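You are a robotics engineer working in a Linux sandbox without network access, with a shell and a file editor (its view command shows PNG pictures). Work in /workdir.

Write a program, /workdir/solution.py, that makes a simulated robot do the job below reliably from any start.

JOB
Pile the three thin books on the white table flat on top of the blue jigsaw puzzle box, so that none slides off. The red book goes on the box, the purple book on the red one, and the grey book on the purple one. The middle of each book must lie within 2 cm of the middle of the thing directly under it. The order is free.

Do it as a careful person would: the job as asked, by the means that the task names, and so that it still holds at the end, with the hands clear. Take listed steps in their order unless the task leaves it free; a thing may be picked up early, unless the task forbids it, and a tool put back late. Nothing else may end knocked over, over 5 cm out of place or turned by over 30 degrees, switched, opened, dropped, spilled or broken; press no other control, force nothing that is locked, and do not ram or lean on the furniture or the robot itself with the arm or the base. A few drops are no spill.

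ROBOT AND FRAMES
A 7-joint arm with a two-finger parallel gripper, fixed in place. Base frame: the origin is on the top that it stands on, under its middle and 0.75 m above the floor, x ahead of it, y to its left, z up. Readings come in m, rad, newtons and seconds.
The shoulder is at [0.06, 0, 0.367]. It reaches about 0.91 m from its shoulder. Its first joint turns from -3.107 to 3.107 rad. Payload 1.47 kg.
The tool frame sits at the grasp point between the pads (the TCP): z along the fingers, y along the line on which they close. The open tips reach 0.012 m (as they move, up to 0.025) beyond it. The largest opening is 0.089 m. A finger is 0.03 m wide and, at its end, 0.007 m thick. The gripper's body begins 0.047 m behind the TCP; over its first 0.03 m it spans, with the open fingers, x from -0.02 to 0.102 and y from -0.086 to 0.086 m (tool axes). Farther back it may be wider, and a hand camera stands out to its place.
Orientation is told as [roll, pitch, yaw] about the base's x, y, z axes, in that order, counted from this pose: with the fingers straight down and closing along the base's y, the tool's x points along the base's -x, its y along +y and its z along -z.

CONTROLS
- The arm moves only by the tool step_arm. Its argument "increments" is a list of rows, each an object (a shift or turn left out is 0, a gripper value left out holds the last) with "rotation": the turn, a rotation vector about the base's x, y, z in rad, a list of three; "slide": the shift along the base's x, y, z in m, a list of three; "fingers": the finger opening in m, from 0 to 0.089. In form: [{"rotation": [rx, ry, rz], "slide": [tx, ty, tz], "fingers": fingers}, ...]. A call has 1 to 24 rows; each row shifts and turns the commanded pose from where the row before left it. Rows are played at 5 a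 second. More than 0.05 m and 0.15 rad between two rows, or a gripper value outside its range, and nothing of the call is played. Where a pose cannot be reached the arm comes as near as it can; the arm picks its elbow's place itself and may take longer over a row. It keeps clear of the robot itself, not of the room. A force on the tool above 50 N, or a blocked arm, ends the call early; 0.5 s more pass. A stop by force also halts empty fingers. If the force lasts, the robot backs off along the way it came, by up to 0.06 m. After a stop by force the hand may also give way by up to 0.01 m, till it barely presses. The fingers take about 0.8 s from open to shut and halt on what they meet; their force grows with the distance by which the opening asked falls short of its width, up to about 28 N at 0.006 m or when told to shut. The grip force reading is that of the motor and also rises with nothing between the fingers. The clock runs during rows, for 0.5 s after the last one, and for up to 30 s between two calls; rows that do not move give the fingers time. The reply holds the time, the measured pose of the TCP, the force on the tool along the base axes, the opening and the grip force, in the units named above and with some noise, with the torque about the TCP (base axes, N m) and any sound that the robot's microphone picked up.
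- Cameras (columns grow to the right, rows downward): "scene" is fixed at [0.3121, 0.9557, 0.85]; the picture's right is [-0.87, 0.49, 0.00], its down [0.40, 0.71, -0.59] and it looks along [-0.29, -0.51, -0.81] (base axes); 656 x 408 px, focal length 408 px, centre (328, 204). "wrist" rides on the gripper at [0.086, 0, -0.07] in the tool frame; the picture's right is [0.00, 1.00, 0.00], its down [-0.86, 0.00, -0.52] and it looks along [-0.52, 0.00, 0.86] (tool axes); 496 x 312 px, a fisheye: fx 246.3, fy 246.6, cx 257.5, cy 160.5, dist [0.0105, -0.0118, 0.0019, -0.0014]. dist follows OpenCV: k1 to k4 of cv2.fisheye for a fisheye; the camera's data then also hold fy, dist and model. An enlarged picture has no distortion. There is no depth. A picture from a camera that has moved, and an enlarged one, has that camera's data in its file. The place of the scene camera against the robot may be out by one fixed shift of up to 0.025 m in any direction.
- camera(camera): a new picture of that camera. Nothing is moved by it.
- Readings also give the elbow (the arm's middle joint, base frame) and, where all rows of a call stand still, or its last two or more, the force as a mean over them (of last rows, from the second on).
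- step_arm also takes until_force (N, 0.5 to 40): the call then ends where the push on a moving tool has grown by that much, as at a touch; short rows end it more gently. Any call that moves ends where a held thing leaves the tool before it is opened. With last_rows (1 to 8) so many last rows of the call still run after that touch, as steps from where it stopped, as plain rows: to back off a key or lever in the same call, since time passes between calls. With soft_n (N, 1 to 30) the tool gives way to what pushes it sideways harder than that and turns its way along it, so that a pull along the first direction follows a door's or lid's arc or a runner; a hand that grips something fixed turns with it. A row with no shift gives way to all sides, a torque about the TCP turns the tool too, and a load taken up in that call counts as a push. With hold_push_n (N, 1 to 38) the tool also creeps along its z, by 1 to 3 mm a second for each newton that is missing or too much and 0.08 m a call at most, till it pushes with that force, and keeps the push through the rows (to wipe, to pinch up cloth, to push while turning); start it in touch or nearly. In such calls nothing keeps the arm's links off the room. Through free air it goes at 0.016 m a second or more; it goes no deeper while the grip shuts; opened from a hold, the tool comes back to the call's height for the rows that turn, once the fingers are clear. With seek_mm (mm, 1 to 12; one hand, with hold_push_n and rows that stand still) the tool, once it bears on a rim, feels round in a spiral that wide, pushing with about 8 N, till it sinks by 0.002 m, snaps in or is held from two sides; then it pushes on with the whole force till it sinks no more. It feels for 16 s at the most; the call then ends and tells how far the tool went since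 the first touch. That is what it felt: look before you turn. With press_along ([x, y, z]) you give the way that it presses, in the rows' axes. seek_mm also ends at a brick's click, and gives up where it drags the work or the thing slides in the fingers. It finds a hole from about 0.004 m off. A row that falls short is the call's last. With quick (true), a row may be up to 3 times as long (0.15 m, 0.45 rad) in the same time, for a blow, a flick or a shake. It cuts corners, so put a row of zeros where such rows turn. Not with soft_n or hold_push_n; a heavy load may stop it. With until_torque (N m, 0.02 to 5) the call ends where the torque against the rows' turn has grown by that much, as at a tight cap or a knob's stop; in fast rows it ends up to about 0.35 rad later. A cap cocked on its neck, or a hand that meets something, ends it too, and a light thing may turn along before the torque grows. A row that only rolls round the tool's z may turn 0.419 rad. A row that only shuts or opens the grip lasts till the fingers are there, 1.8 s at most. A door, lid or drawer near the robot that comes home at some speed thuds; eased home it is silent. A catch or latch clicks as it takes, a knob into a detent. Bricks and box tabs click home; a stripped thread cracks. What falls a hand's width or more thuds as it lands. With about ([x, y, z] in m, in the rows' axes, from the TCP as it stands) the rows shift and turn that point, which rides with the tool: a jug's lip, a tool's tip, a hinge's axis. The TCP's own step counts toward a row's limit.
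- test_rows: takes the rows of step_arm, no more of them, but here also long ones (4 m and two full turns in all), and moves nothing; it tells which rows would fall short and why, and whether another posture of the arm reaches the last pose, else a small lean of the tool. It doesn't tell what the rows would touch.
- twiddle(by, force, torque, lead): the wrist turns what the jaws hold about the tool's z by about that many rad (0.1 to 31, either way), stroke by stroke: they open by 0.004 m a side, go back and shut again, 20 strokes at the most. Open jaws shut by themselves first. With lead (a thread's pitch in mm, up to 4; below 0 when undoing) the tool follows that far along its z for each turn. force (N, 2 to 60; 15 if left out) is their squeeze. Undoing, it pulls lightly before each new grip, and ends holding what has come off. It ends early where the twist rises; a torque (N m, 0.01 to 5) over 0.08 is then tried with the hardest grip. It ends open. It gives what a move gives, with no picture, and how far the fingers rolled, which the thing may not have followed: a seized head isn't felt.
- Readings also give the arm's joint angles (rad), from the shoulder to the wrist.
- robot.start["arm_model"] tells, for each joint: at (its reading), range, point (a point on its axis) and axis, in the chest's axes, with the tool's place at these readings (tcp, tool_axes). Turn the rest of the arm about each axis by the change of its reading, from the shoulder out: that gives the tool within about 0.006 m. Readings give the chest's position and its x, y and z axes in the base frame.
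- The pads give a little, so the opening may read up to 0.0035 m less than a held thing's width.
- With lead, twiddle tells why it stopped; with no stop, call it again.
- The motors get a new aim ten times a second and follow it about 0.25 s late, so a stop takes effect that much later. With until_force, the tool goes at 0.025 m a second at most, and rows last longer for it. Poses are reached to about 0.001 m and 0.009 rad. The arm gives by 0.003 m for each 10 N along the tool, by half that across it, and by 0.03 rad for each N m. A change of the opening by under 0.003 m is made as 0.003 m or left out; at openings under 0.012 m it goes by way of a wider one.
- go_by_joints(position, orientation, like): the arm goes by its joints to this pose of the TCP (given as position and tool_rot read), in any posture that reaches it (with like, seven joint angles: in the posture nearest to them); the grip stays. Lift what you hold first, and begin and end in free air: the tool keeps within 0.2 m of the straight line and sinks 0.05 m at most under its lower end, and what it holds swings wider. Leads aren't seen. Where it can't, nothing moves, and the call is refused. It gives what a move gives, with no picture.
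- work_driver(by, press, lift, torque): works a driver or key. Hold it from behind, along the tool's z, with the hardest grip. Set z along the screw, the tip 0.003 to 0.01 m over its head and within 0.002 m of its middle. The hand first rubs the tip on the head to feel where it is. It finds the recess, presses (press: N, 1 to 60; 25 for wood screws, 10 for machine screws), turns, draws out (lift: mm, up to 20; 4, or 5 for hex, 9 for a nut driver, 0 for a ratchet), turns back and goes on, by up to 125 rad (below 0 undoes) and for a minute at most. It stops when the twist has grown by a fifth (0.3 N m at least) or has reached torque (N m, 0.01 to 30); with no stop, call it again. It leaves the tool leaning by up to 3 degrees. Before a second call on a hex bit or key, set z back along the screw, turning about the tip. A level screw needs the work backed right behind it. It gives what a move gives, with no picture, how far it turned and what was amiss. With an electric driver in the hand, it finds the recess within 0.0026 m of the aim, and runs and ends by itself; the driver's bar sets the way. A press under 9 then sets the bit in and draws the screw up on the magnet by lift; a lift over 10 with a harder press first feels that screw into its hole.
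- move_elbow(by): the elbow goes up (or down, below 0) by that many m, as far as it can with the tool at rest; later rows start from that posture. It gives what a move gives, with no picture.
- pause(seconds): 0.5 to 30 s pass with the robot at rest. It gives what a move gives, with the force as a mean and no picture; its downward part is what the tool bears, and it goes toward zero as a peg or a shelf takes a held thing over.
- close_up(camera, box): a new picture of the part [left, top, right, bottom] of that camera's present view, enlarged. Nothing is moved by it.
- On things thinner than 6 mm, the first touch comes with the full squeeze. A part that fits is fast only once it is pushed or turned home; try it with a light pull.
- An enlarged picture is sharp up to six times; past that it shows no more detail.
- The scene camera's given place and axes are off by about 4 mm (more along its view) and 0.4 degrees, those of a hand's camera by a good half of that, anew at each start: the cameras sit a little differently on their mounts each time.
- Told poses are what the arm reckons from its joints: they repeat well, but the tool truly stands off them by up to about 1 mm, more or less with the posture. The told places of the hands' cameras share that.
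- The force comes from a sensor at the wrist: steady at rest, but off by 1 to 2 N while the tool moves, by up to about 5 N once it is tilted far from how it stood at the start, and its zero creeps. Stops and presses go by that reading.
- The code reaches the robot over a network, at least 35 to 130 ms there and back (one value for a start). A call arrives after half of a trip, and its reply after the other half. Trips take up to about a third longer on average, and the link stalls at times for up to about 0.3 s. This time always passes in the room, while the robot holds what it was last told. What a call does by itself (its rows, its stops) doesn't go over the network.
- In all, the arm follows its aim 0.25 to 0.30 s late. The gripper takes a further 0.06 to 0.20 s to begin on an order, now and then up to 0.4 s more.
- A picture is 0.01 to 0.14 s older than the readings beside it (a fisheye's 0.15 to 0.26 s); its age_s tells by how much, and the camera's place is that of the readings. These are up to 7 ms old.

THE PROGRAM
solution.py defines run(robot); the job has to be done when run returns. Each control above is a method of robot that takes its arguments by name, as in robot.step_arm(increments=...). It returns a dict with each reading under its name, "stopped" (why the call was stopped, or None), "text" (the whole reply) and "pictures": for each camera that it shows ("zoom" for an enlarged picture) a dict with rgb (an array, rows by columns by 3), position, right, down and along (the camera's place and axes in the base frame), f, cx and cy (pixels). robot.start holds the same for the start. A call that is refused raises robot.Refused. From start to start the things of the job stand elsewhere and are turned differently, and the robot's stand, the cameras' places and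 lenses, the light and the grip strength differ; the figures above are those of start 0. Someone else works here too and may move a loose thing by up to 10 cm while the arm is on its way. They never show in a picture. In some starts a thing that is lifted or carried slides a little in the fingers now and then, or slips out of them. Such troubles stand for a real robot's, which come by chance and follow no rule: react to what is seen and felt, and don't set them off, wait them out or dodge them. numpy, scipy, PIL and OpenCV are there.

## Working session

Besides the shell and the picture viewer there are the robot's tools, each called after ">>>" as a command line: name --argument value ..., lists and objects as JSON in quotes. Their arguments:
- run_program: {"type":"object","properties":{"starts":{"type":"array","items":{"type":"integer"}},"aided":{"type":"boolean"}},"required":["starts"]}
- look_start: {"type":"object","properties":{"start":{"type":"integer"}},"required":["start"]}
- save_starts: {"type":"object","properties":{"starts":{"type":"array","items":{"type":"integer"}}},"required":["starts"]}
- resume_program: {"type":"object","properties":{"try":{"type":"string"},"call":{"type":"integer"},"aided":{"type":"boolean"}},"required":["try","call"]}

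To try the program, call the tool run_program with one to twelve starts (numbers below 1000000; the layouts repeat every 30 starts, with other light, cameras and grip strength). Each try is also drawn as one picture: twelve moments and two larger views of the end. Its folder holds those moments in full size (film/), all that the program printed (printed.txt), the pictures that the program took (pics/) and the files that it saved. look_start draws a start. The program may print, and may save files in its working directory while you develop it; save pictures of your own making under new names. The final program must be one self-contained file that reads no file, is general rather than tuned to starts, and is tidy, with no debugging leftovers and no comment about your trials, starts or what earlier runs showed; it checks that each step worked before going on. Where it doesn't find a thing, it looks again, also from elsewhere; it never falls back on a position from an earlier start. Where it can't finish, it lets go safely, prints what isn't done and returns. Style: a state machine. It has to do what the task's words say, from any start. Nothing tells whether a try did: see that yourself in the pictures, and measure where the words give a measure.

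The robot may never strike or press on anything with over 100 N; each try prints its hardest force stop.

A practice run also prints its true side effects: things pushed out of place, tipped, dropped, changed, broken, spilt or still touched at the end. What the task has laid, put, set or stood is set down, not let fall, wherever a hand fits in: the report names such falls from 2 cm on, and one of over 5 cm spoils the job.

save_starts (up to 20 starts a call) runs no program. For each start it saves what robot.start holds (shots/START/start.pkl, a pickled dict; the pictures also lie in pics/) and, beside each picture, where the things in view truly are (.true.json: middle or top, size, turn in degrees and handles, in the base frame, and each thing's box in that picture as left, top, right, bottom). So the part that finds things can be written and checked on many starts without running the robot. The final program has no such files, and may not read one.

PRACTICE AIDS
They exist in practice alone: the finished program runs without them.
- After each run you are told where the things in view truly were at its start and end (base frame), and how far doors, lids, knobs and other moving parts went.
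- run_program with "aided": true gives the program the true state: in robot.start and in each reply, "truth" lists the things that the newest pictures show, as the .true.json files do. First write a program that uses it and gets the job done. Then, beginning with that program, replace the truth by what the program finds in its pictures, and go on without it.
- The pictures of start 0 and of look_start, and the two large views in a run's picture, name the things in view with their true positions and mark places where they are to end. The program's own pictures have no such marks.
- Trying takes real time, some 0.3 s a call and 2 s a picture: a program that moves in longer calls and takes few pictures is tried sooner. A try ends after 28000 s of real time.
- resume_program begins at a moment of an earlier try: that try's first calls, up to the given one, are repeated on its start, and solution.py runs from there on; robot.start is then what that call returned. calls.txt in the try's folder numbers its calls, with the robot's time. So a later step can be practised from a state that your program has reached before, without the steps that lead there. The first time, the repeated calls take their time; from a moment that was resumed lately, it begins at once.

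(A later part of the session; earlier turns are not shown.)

```bash
cd /workdir && cat src/40_plan.py
```

```text
# ---------------------------------------------------------------- planning

EDGE_DEPTH = 0.028  # how far inside the table's edge the middle of a book stays when it is slid out
LEAST_GRIP, MOST_GRIP = 0.026, 0.035  # the depth of the pads on a book
FINGER_ROOM = 0.008  # between the lower finger and the edge that the book juts out over
LAY_TILT = np.radians(5)
GRASP_OPENING, RELEASE_OPENING = 0.055, 0.058

Pick = collections.namedtuple("Pick", "book way posture")  # the book at the edge, the hand's way, its first posture


def posture_costs(pose, blocks):
    """The postures at a pose that keep the links clear, and how awkward each is."""
    q = postures(*pose)
    if not len(q):
        return q, np.zeros(0)
    room = gap(*link_balls(q), blocks)
    to_limit = np.minimum(q - JOINT_LIMITS[:, 0], JOINT_LIMITS[:, 1] - q)
    costs = 0.4 * q[:, 2] ** 2 + 0.1 * q[:, 4] ** 2 + (ramp(to_limit, 0.4, 0) ** 2).sum(1) + 2 * ramp(room, 0.06, 0.015) ** 2
    return q[room > 0.015], costs[room > 0.015]


def track(poses, blocks, start=None):
    """A smooth run of postures through closely spaced poses, or None."""
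    q, costs = posture_costs(poses[0], blocks) if start is None else (np.array([start]), np.zeros(1))
    layers, links = [q], []
    for pose in poses[1:]:
        q, own = posture_costs(pose, blocks)
        if not len(q) or not len(layers[-1]):
            return None
        steps = np.abs(q[:, None] - layers[-1])
        totals = costs + 8 * (steps ** 2).sum(-1) + np.where(steps.max(-1) > 0.45, np.inf, 0)
        layers.append(q)
        links.append(totals.argmin(1))
        costs = totals.min(1) + own
    if not np.isfinite(costs).any():
        return None
    chosen = [costs.argmin()]
    for link in reversed(links):
        chosen.append(link[chosen[-1]])
    return [layer[i] for layer, i in zip(layers, reversed(chosen))]


def between(*poses, step=0.035, turn=0.12):
    """Evenly spaced poses along straight legs."""
    out = [poses[0]]
    for (p0, r0), (p1, r1) in zip(poses, poses[1:]):
        spin = turn_between(r0, r1)
        count = int(np.ceil(max(np.linalg.norm(p1 - p0) / step, np.linalg.norm(spin) / turn, 1e-6)))
        out += [(p0 + (p1 - p0) * k / count, turned(spin * k / count) @ r0) for k in range(1, count + 1)]
    return out


def stacked(poses):
    return np.array([pose[0] for pose in poses]), np.array([pose[1] for pose in poses])


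def plan_travel(start, goal, opening, blocks):
    """Postures between which the empty hand goes freely, by its joints, from one posture to another."""
    def free(a, b):
        q = np.linspace(a, b, 12 + int(25 * np.abs(b - a).max()))
        room = np.minimum(gap(*link_balls(q), blocks), hand_gap(forward(q)["tool"], opening, blocks))
        from_ends = np.minimum(*(np.abs(q - end).max(1) for end in (a, b)))
        return (room > np.minimum(0.03, min(room[0], room[-1]) - 0.004 + 0.03 * from_ends)).all()

    def raised(q):
        found = [q]
        for rise, inward in ((0.07, 0), (0.15, 0), (0.1, 0.08), (0.2, 0.1), (0.15, -0.08)):
            position, axes = forward(q)["tool"]
            options = posture_costs((position + UP * rise - direction(q[0]) * inward, axes), blocks)[0]
            if len(options):
                found.append(options[np.abs(options - q).sum(1).argmin()])
        return found

    ups, downs = [q for q in raised(start) if free(start, q)], [q for q in raised(goal) if free(q, goal)]
    upright = [np.array([q[0], 0.1, q[2], 1.8, 0, 0.7, q[6]]) for q in (start, goal)]
    middles = [[], upright[:1], upright[1:], [np.mean(upright, 0)], upright]
    routes = [[start, up] + middle + [down, goal] for up in ups for down in downs for middle in middles]
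    for route in sorted(routes, key=lambda r: np.linalg.norm(np.diff(r, axis=0), axis=1).sum()):
        if all(free(a, b) for a, b in zip(route[1:-2], route[2:-1])):
            return [b for a, b in zip(route, route[1:]) if np.abs(b - a).max() > 1e-6]
    return None


def plan_looks(target, height, blocks, swing=0.0):
    """Postures, best first, from which the hand camera looks down on a point."""
    found = []
    for lean, off in itertools.product(np.radians([21, 10, 32, 0, 43, 55]), np.radians(range(-90, 91, 30))):
        heading = bearing(target - SHOULDER) + off
        axes = hanging_hand(heading, lean)
        eye = target + height * (UP - np.tan(lean - np.radians(21)) * direction(heading))
        pose = eye - axes @ HAND_CAMERA, axes
        if hand_gap(pose, OPEN, blocks) > 0.03:
            q, costs = posture_costs(pose, blocks)
            if len(q):
                cost = costs.min() + 4 * abs(lean - np.radians(21)) + 0.4 * abs(off - swing)
                found.append((cost, q[costs.argmin()]))
    return [q for _, q in sorted(found, key=lambda option: option[0])]


def slide_is_free(room, book, target, margin=0.006):
    """Whether a book can slide straight to a target without meeting a thing, and lie there with a margin."""
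    steps = np.linspace(-1, 1, 13)
    rim = np.r_[book.grid(steps, [-1, 1], [0]), book.grid([-1, 1], steps, [0])]
    shifts = np.linspace(0 * UP, target.centre - book.centre, 2 + int(flat_distance(book.centre, target.centre) / 0.015))
    blocks = [block for block in room.obstacles(book, *room.riders(book)) if block.top > book.centre[2]]
    room_left = gap(rim + shifts[:, None], 0.0, blocks)
    return (room_left > min(0.006, room_left[0] - 0.002)).all() and room_left[-1] > margin


def plan_slide(room, book, target):
    """How shut fingertips on a book slide it to a target: (posture above it, pose at the touch) or None."""
    shift, riders = (target.centre - book.centre) * LEVEL, room.riders(book)
    spots = book.grid(np.linspace(-0.8, 0.8, 17), np.linspace(-0.75, 0.75, 13), [1])
    usable = np.minimum(room.footing(book, spots), room.footing(target, spots + shift)) > 0.035
    for rider in riders:
        usable &= rider.inset(spots) < -0.024
    spots = spots[usable]
    if not len(spots):
        return None
    blocks = room.obstacles(book, *riders)
    radial = bearing(book.centre + shift / 2 - SHOULDER)
    aim = book.centre
    if not book.is_level:  # a leaning book follows the fingertips only if they press near where it is propped up
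        high = spots[spots[:, 2] >= np.median(spots[:, 2])]
        from_prop = gap(high[:, None], 0.0, room.others(book) + STAND) + 0.1 * np.linalg.norm(high - aim, axis=1)
        aim = aim + 0.85 * (high[from_prop.argmin()] - aim)
    options = itertools.product(np.radians([10, 0, 22, 35, 48]), np.radians(range(-90, 91, 30)), (0, 0.03, 0.06))
    for lean, off, nearer in sorted(options, key=lambda o: 2 * abs(o[0] - 0.17) + 0.5 * abs(o[1]) + 20 * o[2]):
        axes = hanging_hand(radial + off, lean)
        spot = spots[np.linalg.norm(spots - aim + nearer * direction(radial), axis=1).argmin()]
        low_corner = -0.015 * np.sign(round(axes[:, 0] @ book.axes[:, 2], 2))
        touch = spot - axes @ np.array([low_corner, 0, fingertip(0.0)]), axes
        end = shifted(touch, shift + UP * (target.top - spot[2]))
        way = between(shifted(touch, 0.05 * UP), touch, end, shifted(end, 0.05 * UP))
        if (hand_gap(stacked(way), 0.0, blocks).min() > 0.012 and hand_gap(way[0], 0.0, [book]) > 0.03
                and all(hand_gap(touch, 0.0, [rider]) > 0.006 for rider in riders)):
            run = track(way, blocks)
            if run is not None and min(q[3] for q in run) > 0.9 and max(q[3] for q in run) < 2.75:
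                return run[0], touch
    return None


def grasp_way(room, book, quarter, slant, offset):
    """The poses (above, before, at) of a level hand that takes a book by a jutting side, or None.

    `quarter` picks the side, `slant` turns the fingers from square to it, `offset` shifts them along it.
    """
    heading = book.yaw + quarter * np.pi / 2
    inward, sideways, fingers = direction(heading), direction(heading + np.pi / 2), direction(heading + slant)
    axes = level_hand(heading + slant, np.sign(np.cross(UP, fingers) @ (room.out + 0.1 * room.along)))
    position = book.centre + offset * sideways
    corners = position + fingertip(0.023) * fingers + np.outer([-0.016, 0.016], axes[:, 0])
    reach = ((corners - book.centre) @ inward).max() + book.half[quarter % 2]
    back = max((room.depth(corners).max() + FINGER_ROOM) / -(inward @ room.out), reach - MOST_GRIP)
    if reach - back < LEAST_GRIP or np.abs((corners - book.centre) @ sideways).max() > book.half[1 - quarter % 2]:
        return None
    pose = position - back * inward, axes
    before = shifted(pose, -fingers * (reach - back + 0.018) / np.cos(slant))
    way = [shifted(before, 0.11 * UP), before, pose]
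    poses = stacked(between(*way, step=0.015))
    if (hand_gap(poses, GRASP_OPENING, room.obstacles(book)).min() < 0.006
            or hand_gap(poses, GRASP_OPENING, [book]).min() < 0.004):
        return None
    return way if len(postures(*pose)) and track(between(*way[::-1]), room.obstacles(book)) else None


class Laying:
    """One way to lay a held book on a support: the tool's pose as the book touches, and the way out afterwards.

    The book's far side goes down first. `quarter` and `skew` turn it against the support, `sideways` shifts it
    along the support's edge, and the hand leaves along its fingers (`back_out`) or square to that edge.
    """

    def __init__(self, held, support, quarter, skew, sideways, back_out):
        grip = held.local(np.zeros(3))[:2]
        axis = np.argmax(np.abs(grip) - held.half[:2])
        heading = support.yaw + quarter * np.pi / 2 + skew
        inward, across = direction(heading), direction(heading + np.pi / 2)
        yaw = heading - axis * np.pi / 2 + np.pi * (grip[axis] > 0)
        book = held.lying(support.centre + sideways * across, yaw, support.top)
        pads = placed_balls(*tool_at(held, book), hand_balls(0.023)[:12])[0]
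        depth = book.half[axis] - np.abs(book.local(pads)[:, axis]).min()
        backs = np.arange(0, 0.25, 0.001)
        outside = support.inset(pads - backs[:, None, None] * inward).max(1) < -FINGER_ROOM - 0.003
        self.book = book = book.moved(-backs[outside.argmax()] * inward)
        self.centred = book.lying(support.centre, yaw, support.top)
        self.margin = support.inset(book.centre)
        self.cost = 1.2 * (quarter % 2 != axis) + 4 * abs(skew) + 12 * abs(sideways) + 0.05 * back_out
        hinge, tilt = book.centre + inward * book.half[axis] - UP * book.half[2], turned(LAY_TILT * across)
        self.pose = tool_at(held, book.posed(hinge + tilt @ (book.centre - hinge), tilt @ book.axes))
        fingers = direction(bearing(self.pose[1][:, 2]))
        self.hover = shifted(self.pose, 0.025 * UP)
        self.away = shifted(self.pose, -(depth + 0.017) * (fingers / (fingers @ inward) if back_out else inward))
        self.clear = shifted(self.away, 0.09 * UP)

    def fits(self, room, slack):
        way, blocks = (self.hover, self.pose, self.away, self.clear), room.obstacles(self.book)
        return (self.margin > 0.02 - slack and len(postures(*self.pose)) > 0
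                and slide_is_free(room, self.centred, self.book, 0.015 - slack)
                and hand_gap(stacked(between(*way, step=0.015)), RELEASE_OPENING, blocks).min() > 0.007 - slack
                and track(between(*way), blocks) is not None)


def plan_carry(room, held, pose, laying, start=None):
    """Postures that carry a held book, level and low over the table, from a pose to above its support."""
    blocks = room.obstacles(held)
    steps = np.linspace(-1, 1, 7)
    points = held.grid(steps, steps, [-1, 1])
    points = np.c_[points, np.zeros(len(points))]
    for extra in (0.0, 0.03, 0.075):
        height = max(laying.hover[0][2] + extra, pose[0][2])
        ends = [shifted(end, UP * (height - end[0][2])) for end in (pose, laying.hover)]
        straight = between(*ends)
        outward = direction(bearing(ends[0][0] + ends[1][0] - 2 * SHOULDER))
        for bow in (0.0, -0.06, 0.06):
            bends = np.sin(np.linspace(0, np.pi, len(straight)))
            across = [shifted(step, bow * bend * outward) for step, bend in zip(straight, bends)]
            if (hand_gap(stacked(across), 0.023, blocks).min() < 0.018
                    or gap(*placed_balls(*stacked(across), points), blocks).min() < 0.014):
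                continue
            poses = between(pose, ends[0])[:-1] + across + between(ends[1], laying.hover)[1:]
            rest = between(laying.hover, laying.pose, laying.away)[1:]
            run = track(poses + rest, blocks, start)
            if run is not None:
                return run[:len(poses)]
    return None


def plan_layings(room, held, support, slack=0.0):
    """The best few ways to lay a held book on a support; `slack` narrows the margins that they keep."""
    choices = itertools.product(range(4), np.radians([0, -12, 12, -25, 25]), (0, -0.035, 0.035), (False, True))
    layings = sorted((Laying(held, support, *choice) for choice in choices), key=lambda laying: laying.cost)
    return list(itertools.islice((laying for laying in layings if laying.fits(room, slack)), 6))


def plan_transfer(room, held, pose, layings, start=None):
    """The first of some layings that a held book can be carried to from a pose: (laying, postures) or None."""
    for laying in layings:
        run = plan_carry(room, held, pose, laying, start)
        if run is not None:
            return laying, run
    return None


def plan_route(room, book, target):
    """Where a book slides first on its way to a target: there, or to a place from which that is free, or None."""
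    if slide_is_free(room, book, target):
        return target
    spots = [book.lying(room.point(place, depth), book.yaw, 0.0)
             for place in np.arange(0.2, 0.8, 0.04) for depth in np.arange(0.05, FREE_DEPTH - 0.1, 0.04)]
    spots.sort(key=lambda spot: flat_distance(book.centre, spot.centre) + flat_distance(spot.centre, target.centre))
    return next((spot for spot in spots if flat_distance(spot.centre, SHOULDER) < 0.72
                 and slide_is_free(room, spot, target) and slide_is_free(room, book, spot)), None)


def plan_pick(room, book, support, straight=True):
    """Where on the table's edge to take a book, and how, so that it can be laid down: a Pick or None."""
    here = book.centre @ room.along
    places = [(-1.0, book)] if room.depth(book.centre) < 0.065 else []
    for place in here + np.arange(-0.7, 0.6, 0.02):
        target = book.lying(room.point(place, EDGE_DEPTH), book.yaw, 0.0)
        if 0.15 < place < 0.65 and slide_is_free(room, book if straight else target, target, 0.02):
            places.append((1.5 * abs(place - here), target))
    quarters = [quarter for quarter in range(4) if direction(book.yaw + quarter * np.pi / 2) @ room.out < -0.3]
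    slants, offsets = np.radians([0, 15, -15, 28, -28, 38, -38, 48, -48]), (0, 0.03, -0.03, 0.048, -0.048)
    grips = itertools.product(quarters, slants, offsets)
    options = sorted(((cost + 0.6 * (grip[0] % 2 == 0) + 0.8 * abs(grip[1]) + (grip[2] / 0.038) ** 4, i, grip)
                      for grip in grips for i, (cost, _) in enumerate(places)), key=lambda option: option[0])
    layings, failures, least, best = {}, collections.Counter(), np.inf, None
    for cost, i, grip in options:
        hopeless = grip in layings and (not layings[grip] or cost + layings[grip][0].cost >= least)
        way = None if hopeless or cost >= least or failures[grip] > 2 else grasp_way(room, places[i][1], *grip)
        if way is None:
            continue
        held = in_tool(places[i][1], way[-1])
        if grip not in layings:
            layings[grip] = plan_layings(room, held, support)
        transfer = plan_transfer(room, held, way[-1], [each for each in layings[grip] if cost + each.cost < least])
        if transfer is None:
            failures[grip] += 1
        else:
            backward, blocks = between(*way[::-1]), room.obstacles(book)
            run = track(backward, blocks, transfer[1][0]) or track(backward, blocks)
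            least, best = cost + transfer[0].cost, Pick(places[i][1], way, run[-1])
    return best


def plan_sliding_off(room, book):
    """The nearest free place on the table to which a book can be slid off what it has fallen on, or None."""
    options, least = [], min(0.035, room.depth(book.centre))
    for way in map(direction, np.radians(range(0, 360, 10))):
        last = room.settled(book)
        for length in np.arange(0.01, 0.4, 0.01):
            step = room.settled(book.moved(length * way))
            if step.top > last.top + 0.004 or not least < room.depth(step.centre) < FREE_DEPTH - 0.1:
                break
            last = step
            if step.bottom < 0.001 and slide_is_free(room, step, step, 0.008):
                options.append((length + 0.1 * (not slide_is_free(room, step, step, 0.018)), step))
                if slide_is_free(room, step, step, 0.018):
                    break
    options.sort(key=lambda option: option[0])
    return next((target for _, target in options if plan_slide(room, book, target)), None)


def plan_approach(room, book, support):
    """A Pick of the book where it lies, or else the next place on its way to one, or None."""
    for straight in (True, False):
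        pick = plan_pick(room, book, support, straight)
        if pick is not None:
            return pick if pick.book is book else plan_route(room, book, pick.book)
    return None


def plan_making_room(room, book, support):
    """A slide of another book that opens this one's way to the pile: that book at its new place, or None."""
    loose = [other for other in room.others(book, BOX) if room.under(other) is None]
    if loose and plan_approach(room.without(*loose), book, support):
        shifts = [along * room.along - inward * room.out for inward in (0, 0.1, 0.2)
                  for along in (0, 0.08, -0.08, 0.16, -0.16, 0.28, -0.28) if along or inward]
        targets = [other.moved(shift) for shift in sorted(shifts, key=np.linalg.norm) for other in loose]
    elif support.name != BOX.name:
        targets = [support.moved(0.045 * direction(support.yaw + quarter * np.pi / 2)) for quarter in (1, 3, 0, 2)]
    else:
        return None
    for rest, target in itertools.product((room, room.without(*loose))[:1 + bool(loose)], targets):
        other = room.things[target.name]
        if (room.footing(other, target.centre) > 0.022 and slide_is_free(room, other, target)
                and flat_distance(target.centre, SHOULDER) < 0.8 and plan_slide(room, other, target)):
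            trial = rest.with_thing(target)
            if plan_approach(trial, book, trial.things[support.name]):
                return target
    return None


def plan_step(room, book, support):
    """What comes next on a book's way to the pile: a Pick, the new place of a book that is to be slid, or None."""
    if not book.is_level or room.under(book) is not None:
        return plan_sliding_off(room, book)
    return plan_approach(room, book, support) or plan_making_room(room, book, support)
```

```bash
cd /workdir && cat src/50_arm.py src/70_job.py
```

```text
# ---------------------------------------------------------------- the robot's controls


class Setback(Exception):
    """A step did not work out as planned."""


class Arm:
    """Moves the robot and keeps its newest readings."""

    def __init__(self, robot):
        self.robot, self.reading = robot, robot.start

    @property
    def pose(self):
        axes = Rotation.from_euler("xyz", self.reading["tool_rot"]).as_matrix() @ TOOL_DOWN
        return np.array(self.reading["position"]), axes

    @property
    def posture(self):
        return np.array(self.reading["joint angles"])

    @property
    def opening(self):
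        return self.reading["gripper_width"]

    def call(self, control, **arguments):
        try:
            self.reading = getattr(self.robot, control)(**arguments)
        except self.robot.Refused as refusal:
            raise Setback(f"{control} was refused: {refusal}") from refusal
        return self.reading

    def load(self):
        """The force and the moment on the tool, at rest."""
        reading = self.call("pause", seconds=0.5)
        return np.array([reading["ft_force"], reading["moment"]])

    def view(self, camera, shift):
        return View(self.robot.camera(camera=camera)["pictures"][camera], self.reading, shift)

    def follow(self, poses, opening=None, **guards):
        """Play one row for each step between poses; returns whether all of them ran."""
        rows = [{"slide": (b[0] - a[0]).tolist(), "rotation": turn_between(a[1], b[1]).tolist()}
                for a, b in zip(poses, poses[1:])]
        if opening is not None:
            rows[0]["fingers"] = opening
        return not any(self.call("step_arm", increments=rows[i:i + 24], **guards)["stopped"]
                       for i in range(0, len(rows), 24))

    def move(self, *poses, step=0.025, opening=None, **guards):
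        return self.follow(between(self.pose, *poses, step=step, turn=0.08), opening, **guards)

    def grip(self, opening):
        self.follow([self.pose] * 2, opening)

    def hop(self, posture):
        position, axes = forward(posture)["tool"]
        orientation = Rotation.from_matrix(axes @ TOOL_DOWN).as_euler("xyz")
        self.call("go_by_joints", position=position.tolist(), orientation=orientation.tolist(), like=posture.tolist())
        if self.reading["stopped"]:
            raise Setback(f"the arm was stopped: {self.reading['stopped']}")

    def travel(self, posture, blocks):
        """Take the empty hand to a posture."""
        route = plan_travel(self.posture, posture, max(self.opening, 0.02), blocks)
        if route is None:
            raise Setback("there is no free way for the arm")
        for start, goal in zip([self.posture] + route, route):
            for stop in np.linspace(start, goal, 2 + int(np.abs(goal - start)[:6].max() / 1.0))[1:]:
                self.hop(stop)


# ---------------------------------------------------------------- the state machine

PRESS_FORCE = 13.0
CENTRED, NEARLY_CENTRED, TOLERANCE = 0.007, 0.015, 0.02
FINE_CENTRINGS, MOST_SETBACKS, MOST_STEPS = 3, 14, 200


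class Job:
    """The states of the job; each does one step and returns the state that follows."""

    def __init__(self, robot):
        self.arm, self.room = Arm(robot), Room()
        self.eyes = Eyes(self.arm, self.room)
        self.rank = 0  # of the book in work
        self.setbacks, self.centrings = 0, collections.Counter()
        self.target = self.pick = self.laying = self.empty = self.weight = None
        self.held = None  # the book between the fingers, in tool axes
        self.trail = []  # the postures by which it has been carried
        self.way_out = []  # the poses by which the empty hand gets clear
        self.surveyed = self.inspected = False

    @property
    def book(self):
        return self.room.things[BOOKS[self.rank].name]

    @property
    def support(self):
        return self.room.things[PILE[self.rank].name]

    def run(self):
        state = self.survey
        for _ in range(MOST_STEPS):
            try:
                state = state()
            except Setback as setback:
                print(f"{state.__name__}: {setback}")
                self.setbacks += 1
                self.eyes.change_side()
                state = self.recover if self.setbacks <= MOST_SETBACKS else None
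            if state is None:
                break
        self.let_go()
        self.report()

    # -------- looking and deciding

    def survey(self):
        if len(self.room.things) < 2:
            self.eyes.find(BOOKS[0])
            self.eyes.calibrate_wrist(BOOKS[0])
        for thing in (BOOKS[1], BOX):
            if thing.name not in self.room.things:
                self.eyes.find(thing)
        self.eyes.find_edge()
        self.eyes.find(BOOKS[2])
        self.eyes.measure_edge()
        self.eyes.calibrate_scene()
        self.surveyed = True
        return self.choose

    def choose(self):
        """Go on with the lowest book that is not yet in its place."""
        for self.rank in range(len(BOOKS)):
            if self.room.under(self.book) is not self.support:
                return self.locate
            allowed = CENTRED if self.centrings[self.book.name] < FINE_CENTRINGS else NEARLY_CENTRED
            if flat_distance(self.book.centre, self.support.centre) > allowed:
                return self.centre
            self.centrings[self.book.name] = FINE_CENTRINGS
        return None if self.inspected else self.inspect

    def locate(self):
        self.eyes.update(self.book)
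        return self.plan

    def plan(self):
        if self.room.under(self.book) is self.support:
            return self.choose
        if self.eyes.glance(self.book):
            return self.review
        step = plan_step(self.room, self.book, self.support)
        if step is None:
            raise Setback(f"there is no way to bring the {self.book.name} to the pile")
        if isinstance(step, Pick):
            self.pick = step
            return self.grasp
        self.target = step
        return self.slide

    def review(self):
        """Measure the other loose books and the pile afresh."""
        self.eyes.glance()
        for book in self.room.others(self.book, *self.room.pile()):
            self.eyes.confirm(book)
        self.eyes.review_pile()
        return self.choose

    def inspect(self):
        self.eyes.measure_pile()
        self.inspected = True
        return self.choose

    # -------- sliding

    def slide(self):
        """Slide the book toward the table's edge or off what it has fallen on, or another one out of its way."""
        name, things = self.target.name, self.room.things
        start, self.centrings[name] = things[name].centre, 0
        self.press_and_slide(self.target)
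        self.eyes.update(things[name])
        if flat_distance(start, things[name].centre) < 0.2 * flat_distance(start, self.target.centre) - 0.002:
            raise Setback(f"the {name} did not follow the fingertips")
        return self.plan

    def centre(self):
        self.centrings[self.book.name] += 1
        self.press_and_slide(self.book.lying(self.support.centre, self.book.yaw, self.support.top))
        self.eyes.measure_pile()
        return self.choose

    def press_and_slide(self, target):
        arm, room = self.arm, self.room
        book = room.things[target.name]
        plan = plan_slide(room, book, target)
        if plan is None:
            raise Setback(f"the fingertips can't slide the {book.name}")
        posture, touch = plan
        self.inspected = False
        arm.travel(posture, room.obstacles())
        arm.grip(0.0)
        self.way_out = [shifted(touch, 0.05 * UP)]
        missed = arm.move(shifted(touch, -(0.007 if book.is_level else 0.016) * UP), step=0.004, until_force=4)
        if missed or arm.pose[0][2] > touch[0][2] + 0.016:
            raise Setback(f"the fingertips did not meet the {book.name}")
        if self.eyes.glance() or (not room.riders(book) and self.eyes.has_moved(book, self.eyes.view("wrist"))):
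            raise Setback("something has been moved")
        start, shift = arm.pose, (target.centre - book.centre) * LEVEL
        press = {"hold_push_n": PRESS_FORCE, "press_along": [0, 0, -1]}
        slid = arm.follow([start] * 3 + between(start, shifted(start, shift), step=0.009), **press)
        rest = (start[0] + shift - arm.pose[0]) * LEVEL
        if slid and 0.002 < np.linalg.norm(rest) < 0.02:
            arm.follow(between(start, shifted(start, rest), step=0.009), **press)
        room.move(book, book.lying(book.centre + arm.pose[0] - start[0], book.yaw, target.bottom))
        self.way_out = [shifted(arm.pose, 0.05 * UP)]
        self.withdraw()

    def withdraw(self):
        way_out, self.way_out = self.way_out, []
        for pose in way_out:
            self.arm.move(pose, step=0.015)

    # -------- carrying

    def grasp(self):
        arm, room, book = self.arm, self.room, self.book
        above, before, at = self.pick.way
        arm.grip(GRASP_OPENING)
        arm.travel(self.pick.posture, room.obstacles())
        self.way_out = [above]
        if not arm.move(before):
            raise Setback("the hand met something beside the table")
        self.way_out = [before, above]
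        if not arm.move(at, step=0.005, until_force=6):
            raise Setback(f"the fingers met something on their way to the {book.name}")
        self.empty = arm.load()
        if self.eyes.glance():
            raise Setback("something has been moved")
        arm.grip(0.0)
        self.held, self.trail = in_tool(book, arm.pose), [arm.posture]
        self.check_grip()
        return self.lift

    def lift(self):
        """Lift the book a little, and feel whether it hangs in the fingers as planned."""
        self.arm.move(shifted(self.arm.pose, 0.015 * UP), step=0.005)
        force, moment = self.arm.load() - self.empty
        self.check_grip()
        lever, self.weight = self.book.centre - self.arm.pose[0], -force[2]
        if not 2.0 < self.weight < 8.0 or flat_distance(np.cross(moment, UP) / self.weight, lever) > 0.035:
            raise Setback(f"the {self.held.name} does not hang in the fingers as it should")
        return self.carry

    def is_holding(self):
        return self.held is not None and abs(self.arm.opening - 2 * self.held.half[2]) < 0.005

    def check_grip(self):
        if not self.is_holding():
            raise Setback(f"the {self.held.name} is not between the fingers")
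        self.room.things[self.held.name] = held_at(self.held, self.arm.pose)

    def convey(self, run):
        """Take the held book through a run of postures."""
        arm = self.arm
        for first in range(0, len(run) - 1, 5):
            if np.abs(run[first] - arm.posture).max() > 0.15:
                arm.hop(run[first])
            arrived = arm.move(*[forward(posture)["tool"] for posture in run[first + 1:first + 6]], step=0.02)
            self.check_grip()
            if not arrived:
                raise Setback(f"the way with the {self.held.name} was stopped")

    def carry(self):
        arm, room = self.arm, self.room
        layings = plan_layings(room, self.held, self.support) + plan_layings(room, self.held, self.support, 0.003)
        plan = (plan_transfer(room, self.held, arm.pose, layings, arm.posture)
                or plan_transfer(room, self.held, arm.pose, layings))
        if plan is None:
            raise Setback(f"there is no way to lay the {self.held.name} down")
        self.laying, run = plan
        self.trail += run
        self.convey(run)
        if self.eyes.glance(self.held):
            raise Setback("something has been moved")
        return self.lay

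    def lay(self):
        """Lower the book until its far side rests on the pile, then open slowly to let the near side down."""
        arm, laying = self.arm, self.laying
        hanging = arm.load()[0][2]
        for sink in (0.001, 0.003, 0.005, 0.007):
            arm.move(shifted(laying.pose, -sink * UP), step=0.003, until_force=8)
            resting = arm.load()[0][2] > hanging + 1.0
            self.check_grip()
            if resting:
                break
        if not resting or arm.pose[0][2] > laying.pose[0][2] + 0.006:
            raise Setback(f"the {self.held.name} did not meet the {self.support.name} where it should")
        if self.eyes.glance(self.held):
            raise Setback("something has been moved")
        for opening in (0.034, 0.046, RELEASE_OPENING):
            arm.grip(opening)
        if arm.load()[0][2] - hanging < 0.68 * self.weight:
            arm.grip(0.0)
            raise Setback(f"the {self.held.name} stays on the lower finger")
        self.room.things[self.held.name], self.held = laying.book, None
        self.eyes.false_alarms = []
        self.way_out = [laying.away, laying.clear]
        self.withdraw()
        self.eyes.measure_pile()
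        return self.choose

    # -------- after a setback

    def recover(self):
        if self.is_holding():
            return self.put_back
        if self.held is not None:
            return self.search
        self.withdraw()
        return self.review if self.surveyed else self.survey

    def put_back(self):
        """Take the held book back the way it came, and leave it where it was taken."""
        arm = self.arm
        here = np.linalg.norm(forward(self.trail)["tool"][0] - arm.pose[0], axis=1).argmin()
        self.convey(self.trail[max(here, 1):0:-1])
        arm.move(forward(self.trail[0])["tool"], step=0.003, until_force=8)
        self.check_grip()
        arm.grip(GRASP_OPENING)
        self.room.things[self.held.name], self.held = self.book.lying(self.book.centre, self.book.yaw, 0.0), None
        return self.recover

    def search(self):
        """Get the hand clear after a book has slipped out of it, and find that book."""
        arm, room = self.arm, self.room
        book, self.held = held_at(self.held, arm.pose), None
        room.things[book.name] = book  # till it is found, the arm keeps as high as it was carried
        if flat_distance(arm.pose[0], self.pick.way[-1][0]) > 0.02:
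            self.way_out = [shifted(arm.pose, 0.07 * UP)]
        self.withdraw()
        self.eyes.update(book.lying(book.centre, book.yaw, 0.0))
        return self.review

    def let_go(self):
        """End with an empty hand that is clear of things, as far as that can be done without letting one fall."""
        try:
            if self.is_holding():
                self.put_back()
            self.withdraw()
        except Setback as setback:
            print(f"let_go: {setback}")

    def report(self):
        things, faults = self.room.things, []
        for book, support in zip(BOOKS, PILE):
            book, support = things.get(book.name, book), things.get(support.name, support)
            if not self.surveyed or self.room.under(book) is not support:
                faults.append(f"the {book.name} does not lie on the {support.name}")
            elif flat_distance(book.centre, support.centre) > TOLERANCE:
                faults.append(f"the {book.name} is off the middle of the {support.name}")
        if not faults and not self.inspected:
            faults.append("the pile has not been checked")
        print("Not done: " + "; ".join(faults) + "." if faults else "Done: the three books are piled on the box.")


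def run(robot):
    Job(robot).run()
```

```bash
cd /workdir && cat src/60_eyes.py; cat dev/log.py dev/drop.py dev/build.sh dev/sum.sh
```

```text
# ---------------------------------------------------------------- keeping track of the things

SURE = 0.55  # the least score of a fit that is believed


class Eyes:
    """Looks for the things, and keeps the room's picture of them up to date."""

    def __init__(self, arm, room):
        self.arm, self.room = arm, room
        self.shifts = {"scene": np.zeros(3), "wrist": np.zeros(3)}  # corrections of the cameras' places
        self.views = []
        self.alarms = []  # views of the scene camera in which the pile looked out of place
        self.false_alarms = []
        self.swings = [0.0, 1.2, -1.2]

    def change_side(self):
        """Take the next looks from another side."""
        self.swings.append(self.swings.pop(0))

    def view(self, camera):
        return self.arm.view(camera, self.shifts[camera])

    def look_down(self, point):
        """A picture of the hand camera from above a point."""
        blocks = self.room.obstacles()
        for posture in plan_looks(point, 0.34 if self.room.out is None else 0.28, blocks, self.swings[0])[:4]:
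            if plan_travel(self.arm.posture, posture, OPEN, blocks) is not None:
                self.arm.travel(posture, blocks)
                self.arm.load()
                self.views.append(self.view("wrist"))
                return self.views[-1]
        raise Setback("the hand camera can't get above a place")

    def fits(self, thing, view, centre, radius):
        """The likely poses of a thing in a view, best first, each with its score."""
        blocks = self.room.others(thing) + STAND
        found = [refine(guess, [view], blocks, 0.025)
                 for guess in guesses(thing, view, blocks, centre, radius, self.room.in_work_area)]
        return sorted((fit for fit in found if self.room.is_free(fit[0])), key=lambda fit: -fit[1])

    def resting_fits(self, thing, view):
        """The likely poses, each with its score, of a thing that may lie on others or lean on them."""
        room, found = self.room, []
        for floor in (0.01, 0.023, 0.04, 0.06, 0.083, 0.106):
            level = thing.lying(thing.centre, thing.yaw, floor)
            likely = guesses(level, view, STAND, thing.centre, 0.14, room.in_work_area)[:3]
            for fit, overlap in itertools.product(likely, (0.002, -0.008)):
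                for span in (0.025, 0.015, 0.006):
                    fit, score = refine(room.settled(fit, overlap), [view], room.others(thing) + STAND, span)
                found.append((fit, score))
        return found

    def confirm(self, guess):
        """Look from above for a thing near a guess; returns whether it is there."""
        view = self.look_down(guess.centre + UP * guess.half[2])
        fit, score = refine(guess, [view], self.room.others(guess) + STAND, 0.025)
        if score < 0.7:
            fit, score = max([(fit, score)] + self.fits(guess, view, guess.centre, 0.14), key=lambda fit: fit[1])
        if self.room.out is not None and (score < 0.7 or abs(self.room.settled(fit, -0.004).top - fit.top) > 0.004):
            fit, score = max([(fit, score)] + self.resting_fits(guess, view), key=lambda fit: fit[1])
        if score < SURE:
            return False
        if flat_distance(fit.centre, guess.centre) > 0.06:
            return self.confirm(fit)
        self.room.things[fit.name] = fit
        return True

    def find(self, thing):
        """Find a thing anywhere: by the scene camera first, then by the hand camera from place to place."""
        thing = thing.lying(thing.centre, thing.yaw, 0.0)
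        scene = self.view("scene")
        for guess, score in self.fits(thing, scene, SHOULDER, 0.95)[:3]:
            if score > 0.3 and self.confirm(guess):
                return
        for point in self.room.lookouts(scene):
            for guess, score in self.fits(thing, self.look_down(point), point, 0.3)[:1]:
                if score > 0.4 and self.confirm(guess):
                    return
        raise Setback(f"the {thing.name} is not to be seen")

    def update(self, thing):
        if not self.confirm(thing):
            self.find(thing)

    def find_edge(self):
        edge = rough_edge(self.views, self.room.others())
        if edge is None:
            self.look_beside_books()
            raise Setback("the table's edge is not to be seen")
        self.room.set_edge(*edge)

    def measure_edge(self):
        edge = fine_edge(self.views, self.room.others() + STAND, self.room.out, self.room.offset)
        if edge is None:
            self.look_beside_books()
            raise Setback("too little of the table's edge is to be seen")
        self.room.set_edge(*edge)

    def look_beside_books(self):
        for a, b in itertools.combinations(self.room.others(BOX), 2):
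            self.look_down((a.centre + b.centre) / 2)

    def calibrate_wrist(self, thing):
        """Correct the hand camera's place by measuring a thing from three sides."""
        views, places = [], []
        for _ in range(3):
            self.update(self.room.things[thing.name])
            views.append(self.views[-1])
            places.append(self.room.things[thing.name].centre)
            self.change_side()
        shift = common_shift(views, places)
        if shift is None:
            raise Setback(f"the looks at the {thing.name} do not agree")
        self.shifts["wrist"] += shift
        for view in self.views:
            view.eye += view.axes @ shift
        self.room.things[thing.name] = self.room.things[thing.name].moved(views[-1].axes @ shift * LEVEL)

    def calibrate_scene(self):
        """Correct the scene camera's place by the things that the hand camera has measured."""
        for span in (0.035, 0.008):
            view = self.view("scene")
            fits = [(*refine(thing, [view], self.room.others(thing) + STAND, span), thing)
                    for thing in self.room.others()]
            self.shifts["scene"] += camera_shift(view, [(fit, thing) for fit, score, thing in fits if score > SURE])

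    def has_moved(self, thing, view):
        """Whether a view shows an uncovered thing at another place; if so, the room takes that place over."""
        blocks = self.room.others(thing) + STAND
        steps = np.linspace(-1, 1, 7)
        if thing.colour is None and view.sees(thing.grid(steps, steps, [1]), blocks).mean() < 0.3:
            return False
        if thing.colour is not None and stray_area(thing, view, blocks) < 0.0004:
            return False
        score = refine(thing, [view], blocks, 0.006)[1]
        for fit, better in self.fits(thing, view, thing.centre, 0.13)[:1] if score < 0.7 else []:
            if better > max(SURE, score + 0.15) and flat_distance(fit.centre, thing.centre) > 0.014:
                self.room.things[fit.name] = fit
                return True
        return False

    def glance(self, *but):
        """Whether the scene camera shows that the pile or a loose book is no longer where it was."""
        view, room = self.view("scene"), self.room
        pile = room.pile()
        stray = sum(stray_area(thing, view, room.others(thing) + STAND, self.false_alarms)
                    for thing in pile if thing.colour is not None)
        alarms = [view] if stray > 0.001 else []
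        self.alarms += alarms
        return any([self.has_moved(book, view) for book in room.others(*pile, *but)] + alarms)

    def review_pile(self):
        """Measure the pile afresh; if it is where it was, whatever made it look moved is ignored from now on."""
        before = self.room.pile()
        alarms, self.alarms = self.alarms, []
        self.measure_pile()
        still = all(flat_distance(thing.centre, self.room.things[thing.name].centre) < 0.01 for thing in before)
        self.false_alarms = self.false_alarms + alarms if still else []

    def measure_pile(self):
        """Look down on the pile and measure its top, then whatever shows of the things below that."""
        room = self.room
        top, *below = room.pile()
        if not self.confirm(top):
            self.find(top)
            raise Setback(f"the {top.name} was not where it should be")
        for thing in below:
            blocks = room.others(thing) + STAND
            thing = by_colour(thing, self.views[-1], blocks)
            fit, score = refine(thing, self.views[-1:], blocks, 0.006)
            room.things[thing.name] = fit if score > 0.7 else thing

# ---- development logging
import pickle, time, functools
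np.set_printoptions(precision=4, suppress=True, linewidth=200)
import builtins
_LOG = []
def print(*a):
    if not _LOG: _LOG.append(open('log.txt', 'w'))
    builtins.print(*a, file=_LOG[0], flush=True)
    if not str(a[0]).startswith((' ', 'STATE')): builtins.print(*a)
_call = Arm.call
TRUTH = {}
KEY = {'mou': 'red book', 'gar': 'purple book', 'des': 'grey book', 'f j': 'jigsaw box'}
JOB = []
def _logged(self, control, **a):
    try:
        r = _call(self, control, **a)
    except Setback as e:
        print('    !', e); raise
    extra = {k: v for k, v in a.items() if k in ('until_force', 'hold_push_n', 'camera')}
    if 'increments' in a: extra['n'] = len(a['increments'])
    if 'like' in a: extra['dq'] = round(float(np.abs(np.array(a['like']) - r['joint angles']).max()), 2)
    print('    %5.1f %s %s p%s r%s F%s M%s w%.4f g%.0f q%s %s' % (r['clock'], control, extra, r['position'], r['tool_rot'], r['ft_force'], r['moment'], r['gripper_width'], r['grasp_force'], np.round(r['joint angles'], 2).tolist(), ('STOP ' + r['stopped'][:150]) if r['stopped'] else ''), *[f'SOUND {l}' for l in r['text'].split('\n') if 'sound' in l.lower() or 'thud' in l.lower() or 'heard' in l.lower()])
    return r
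Arm.call = _logged
def _view(self, camera, shift):
    r = self.robot.camera(camera=camera)
    things = r.get('truth') or []
    things = things if isinstance(things, list) else things['things']
    now = {KEY[t['name'][5:8]]: t for t in things if t['name'][:2] == 'bo'}
    TRUTH.update(now)
    _view.n += 1
    print('      picture', _view.n, camera, [(k[:3], t['centre'], t['tilt']) for k, t in now.items()])
    room = JOB[0].room if JOB else None
    pickle.dump(dict(camera=camera, picture=r['pictures'][camera], reading={k: v for k, v in self.reading.items() if k != 'pictures'}, shift=shift.copy(), own_axes=True, truth=now,
                     state=STATE[-1] if STATE else '', things=room and {k: (t.centre, t.axes) for k, t in room.things.items()}, edge=room and (room.out, room.offset)), open('view%03d.pkl' % _view.n, 'wb'))
    return View(r['pictures'][camera], self.reading, shift)
_view.n = 0
Arm.view = _view
STATE = []
def _wrap_state(name):
    f = getattr(Job, name)
    @functools.wraps(f)
    def g(self):
        if not JOB: JOB.append(self)
        STATE.append(name); t0 = time.process_time()
        print('STATE', name, self.rank)
        try:
            return f(self)
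        finally:
            print('  END %s cpu %.1f' % (name, time.process_time() - t0), ' '.join('%s%s %.0f%s' % (k[:3], np.round(t.centre, 3), np.degrees(t.yaw), ' err%s' % np.round(1000 * (t.centre - TRUTH[k]['centre'])).astype(int) if k in TRUTH else '') for k, t in self.room.things.items()))
            if name == 'survey' and self.room.out is not None: print('  EDGE %.2f %.4f shift' % (np.degrees(bearing(self.room.out)), self.room.offset), self.eyes.shifts)
    setattr(Job, name, g)
for _n in 'survey locate plan slide grasp lift carry lay centre inspect review recover put_back search slide_off let_go'.split():
    if hasattr(Job, _n): _wrap_state(_n)
_refine = refine
def refine(thing, views, blocks, span=0.015):
    fit, score = _refine(thing, views, blocks, span)
    print('        refine %s span %.3f -> %s %.1f score %.2f moved %.0f' % (thing.name[:3], span, np.round(fit.centre, 3), np.degrees(fit.yaw), score, 1000 * flat_distance(fit.centre, thing.centre)))
    return fit, score

# ---- development: let the book fall at chosen places
_carry = Job.carry
_N = collections.Counter()
def carry(self):
    arm, room = self.arm, self.room
    _N[self.rank] += 1
    n = _N[self.rank]
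    if n > (2 if self.rank == 0 else 1): return _carry(self)
    STATE.append('drop'); print('STATE drop')
    rng = np.random.default_rng(int(arm.reading['clock'] * 10))
    loose = [b for b in room.others(self.held, BOX) if room.under(b) is None]
    pose = None
    if n == 2 and loose:
        other = min(loose, key=lambda b: flat_distance(b.centre, self.book.centre))
        way = (other.centre - self.book.centre) * LEVEL
        d = np.linalg.norm(way)
        goal = shifted(arm.pose, way / d * (d - rng.uniform(0.03, 0.17)) + 0.085 * UP - 0.045 * room.out)
        poses = between(arm.pose, shifted(arm.pose, 0.085 * UP), goal)
        run = track(poses, room.obstacles(self.held), arm.posture)
        if run is not None: self.trail += run; self.convey(run); pose = goal
    if pose is None:
        layings = plan_layings(room, self.held, self.support) + plan_layings(room, self.held, self.support, 0.003)
        laying, run = plan_transfer(room, self.held, arm.pose, layings, arm.posture) or plan_transfer(room, self.held, arm.pose, layings)
        want = rng.uniform(-0.045, -0.015)
        box = room.things[BOX.name]
        k = int(np.argmin([abs(box.inset(held_at(self.held, forward(q)['tool']).centre * LEVEL) - want) for q in run]))
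        self.trail += run; self.convey(run[:k + 1])
    here = arm.pose
    f = here[1][:, 2]; side = np.cross(UP, f) * np.sign(here[1][2, 1])
    dip = shifted(here, 0.02 * UP)[0], turned(0.35 * np.cross(UP, f)) @ here[1]
    arm.move(dip)
    arm.follow([dip, dip, dip, shifted(dip, -0.045 * f), shifted(dip, -0.09 * f), shifted(dip, -0.09 * f + 0.04 * UP)], OPEN)
    arm.grip(0.0)
    raise Setback('dropped for a test')
Job.carry = carry
#!/bin/bash
cd /workdir
if [ "$1" = final ]; then cat src/*.py > solution.py; else cat src/*.py dev/log.py $@ > solution.py; fi
python3 -m py_compile solution.py
#!/bin/bash
# compact summary of a run
for d in "$@"; do echo "== $d $(grep -v refine $d/log.txt | grep '^    [ 0-9]' | grep -v picture | tail -1 | awk '{print $1}') s"; grep '^STATE' $d/log.txt | awk '{printf "%s ", substr($2,1,4)}' ; echo; grep -v '^  ' $d/log.txt | grep -v '^STATE' | cut -c1-200; grep SOUND $d/log.txt | sed 's/ p\[.*SOUND/ /' | cut -c1-160; done
```

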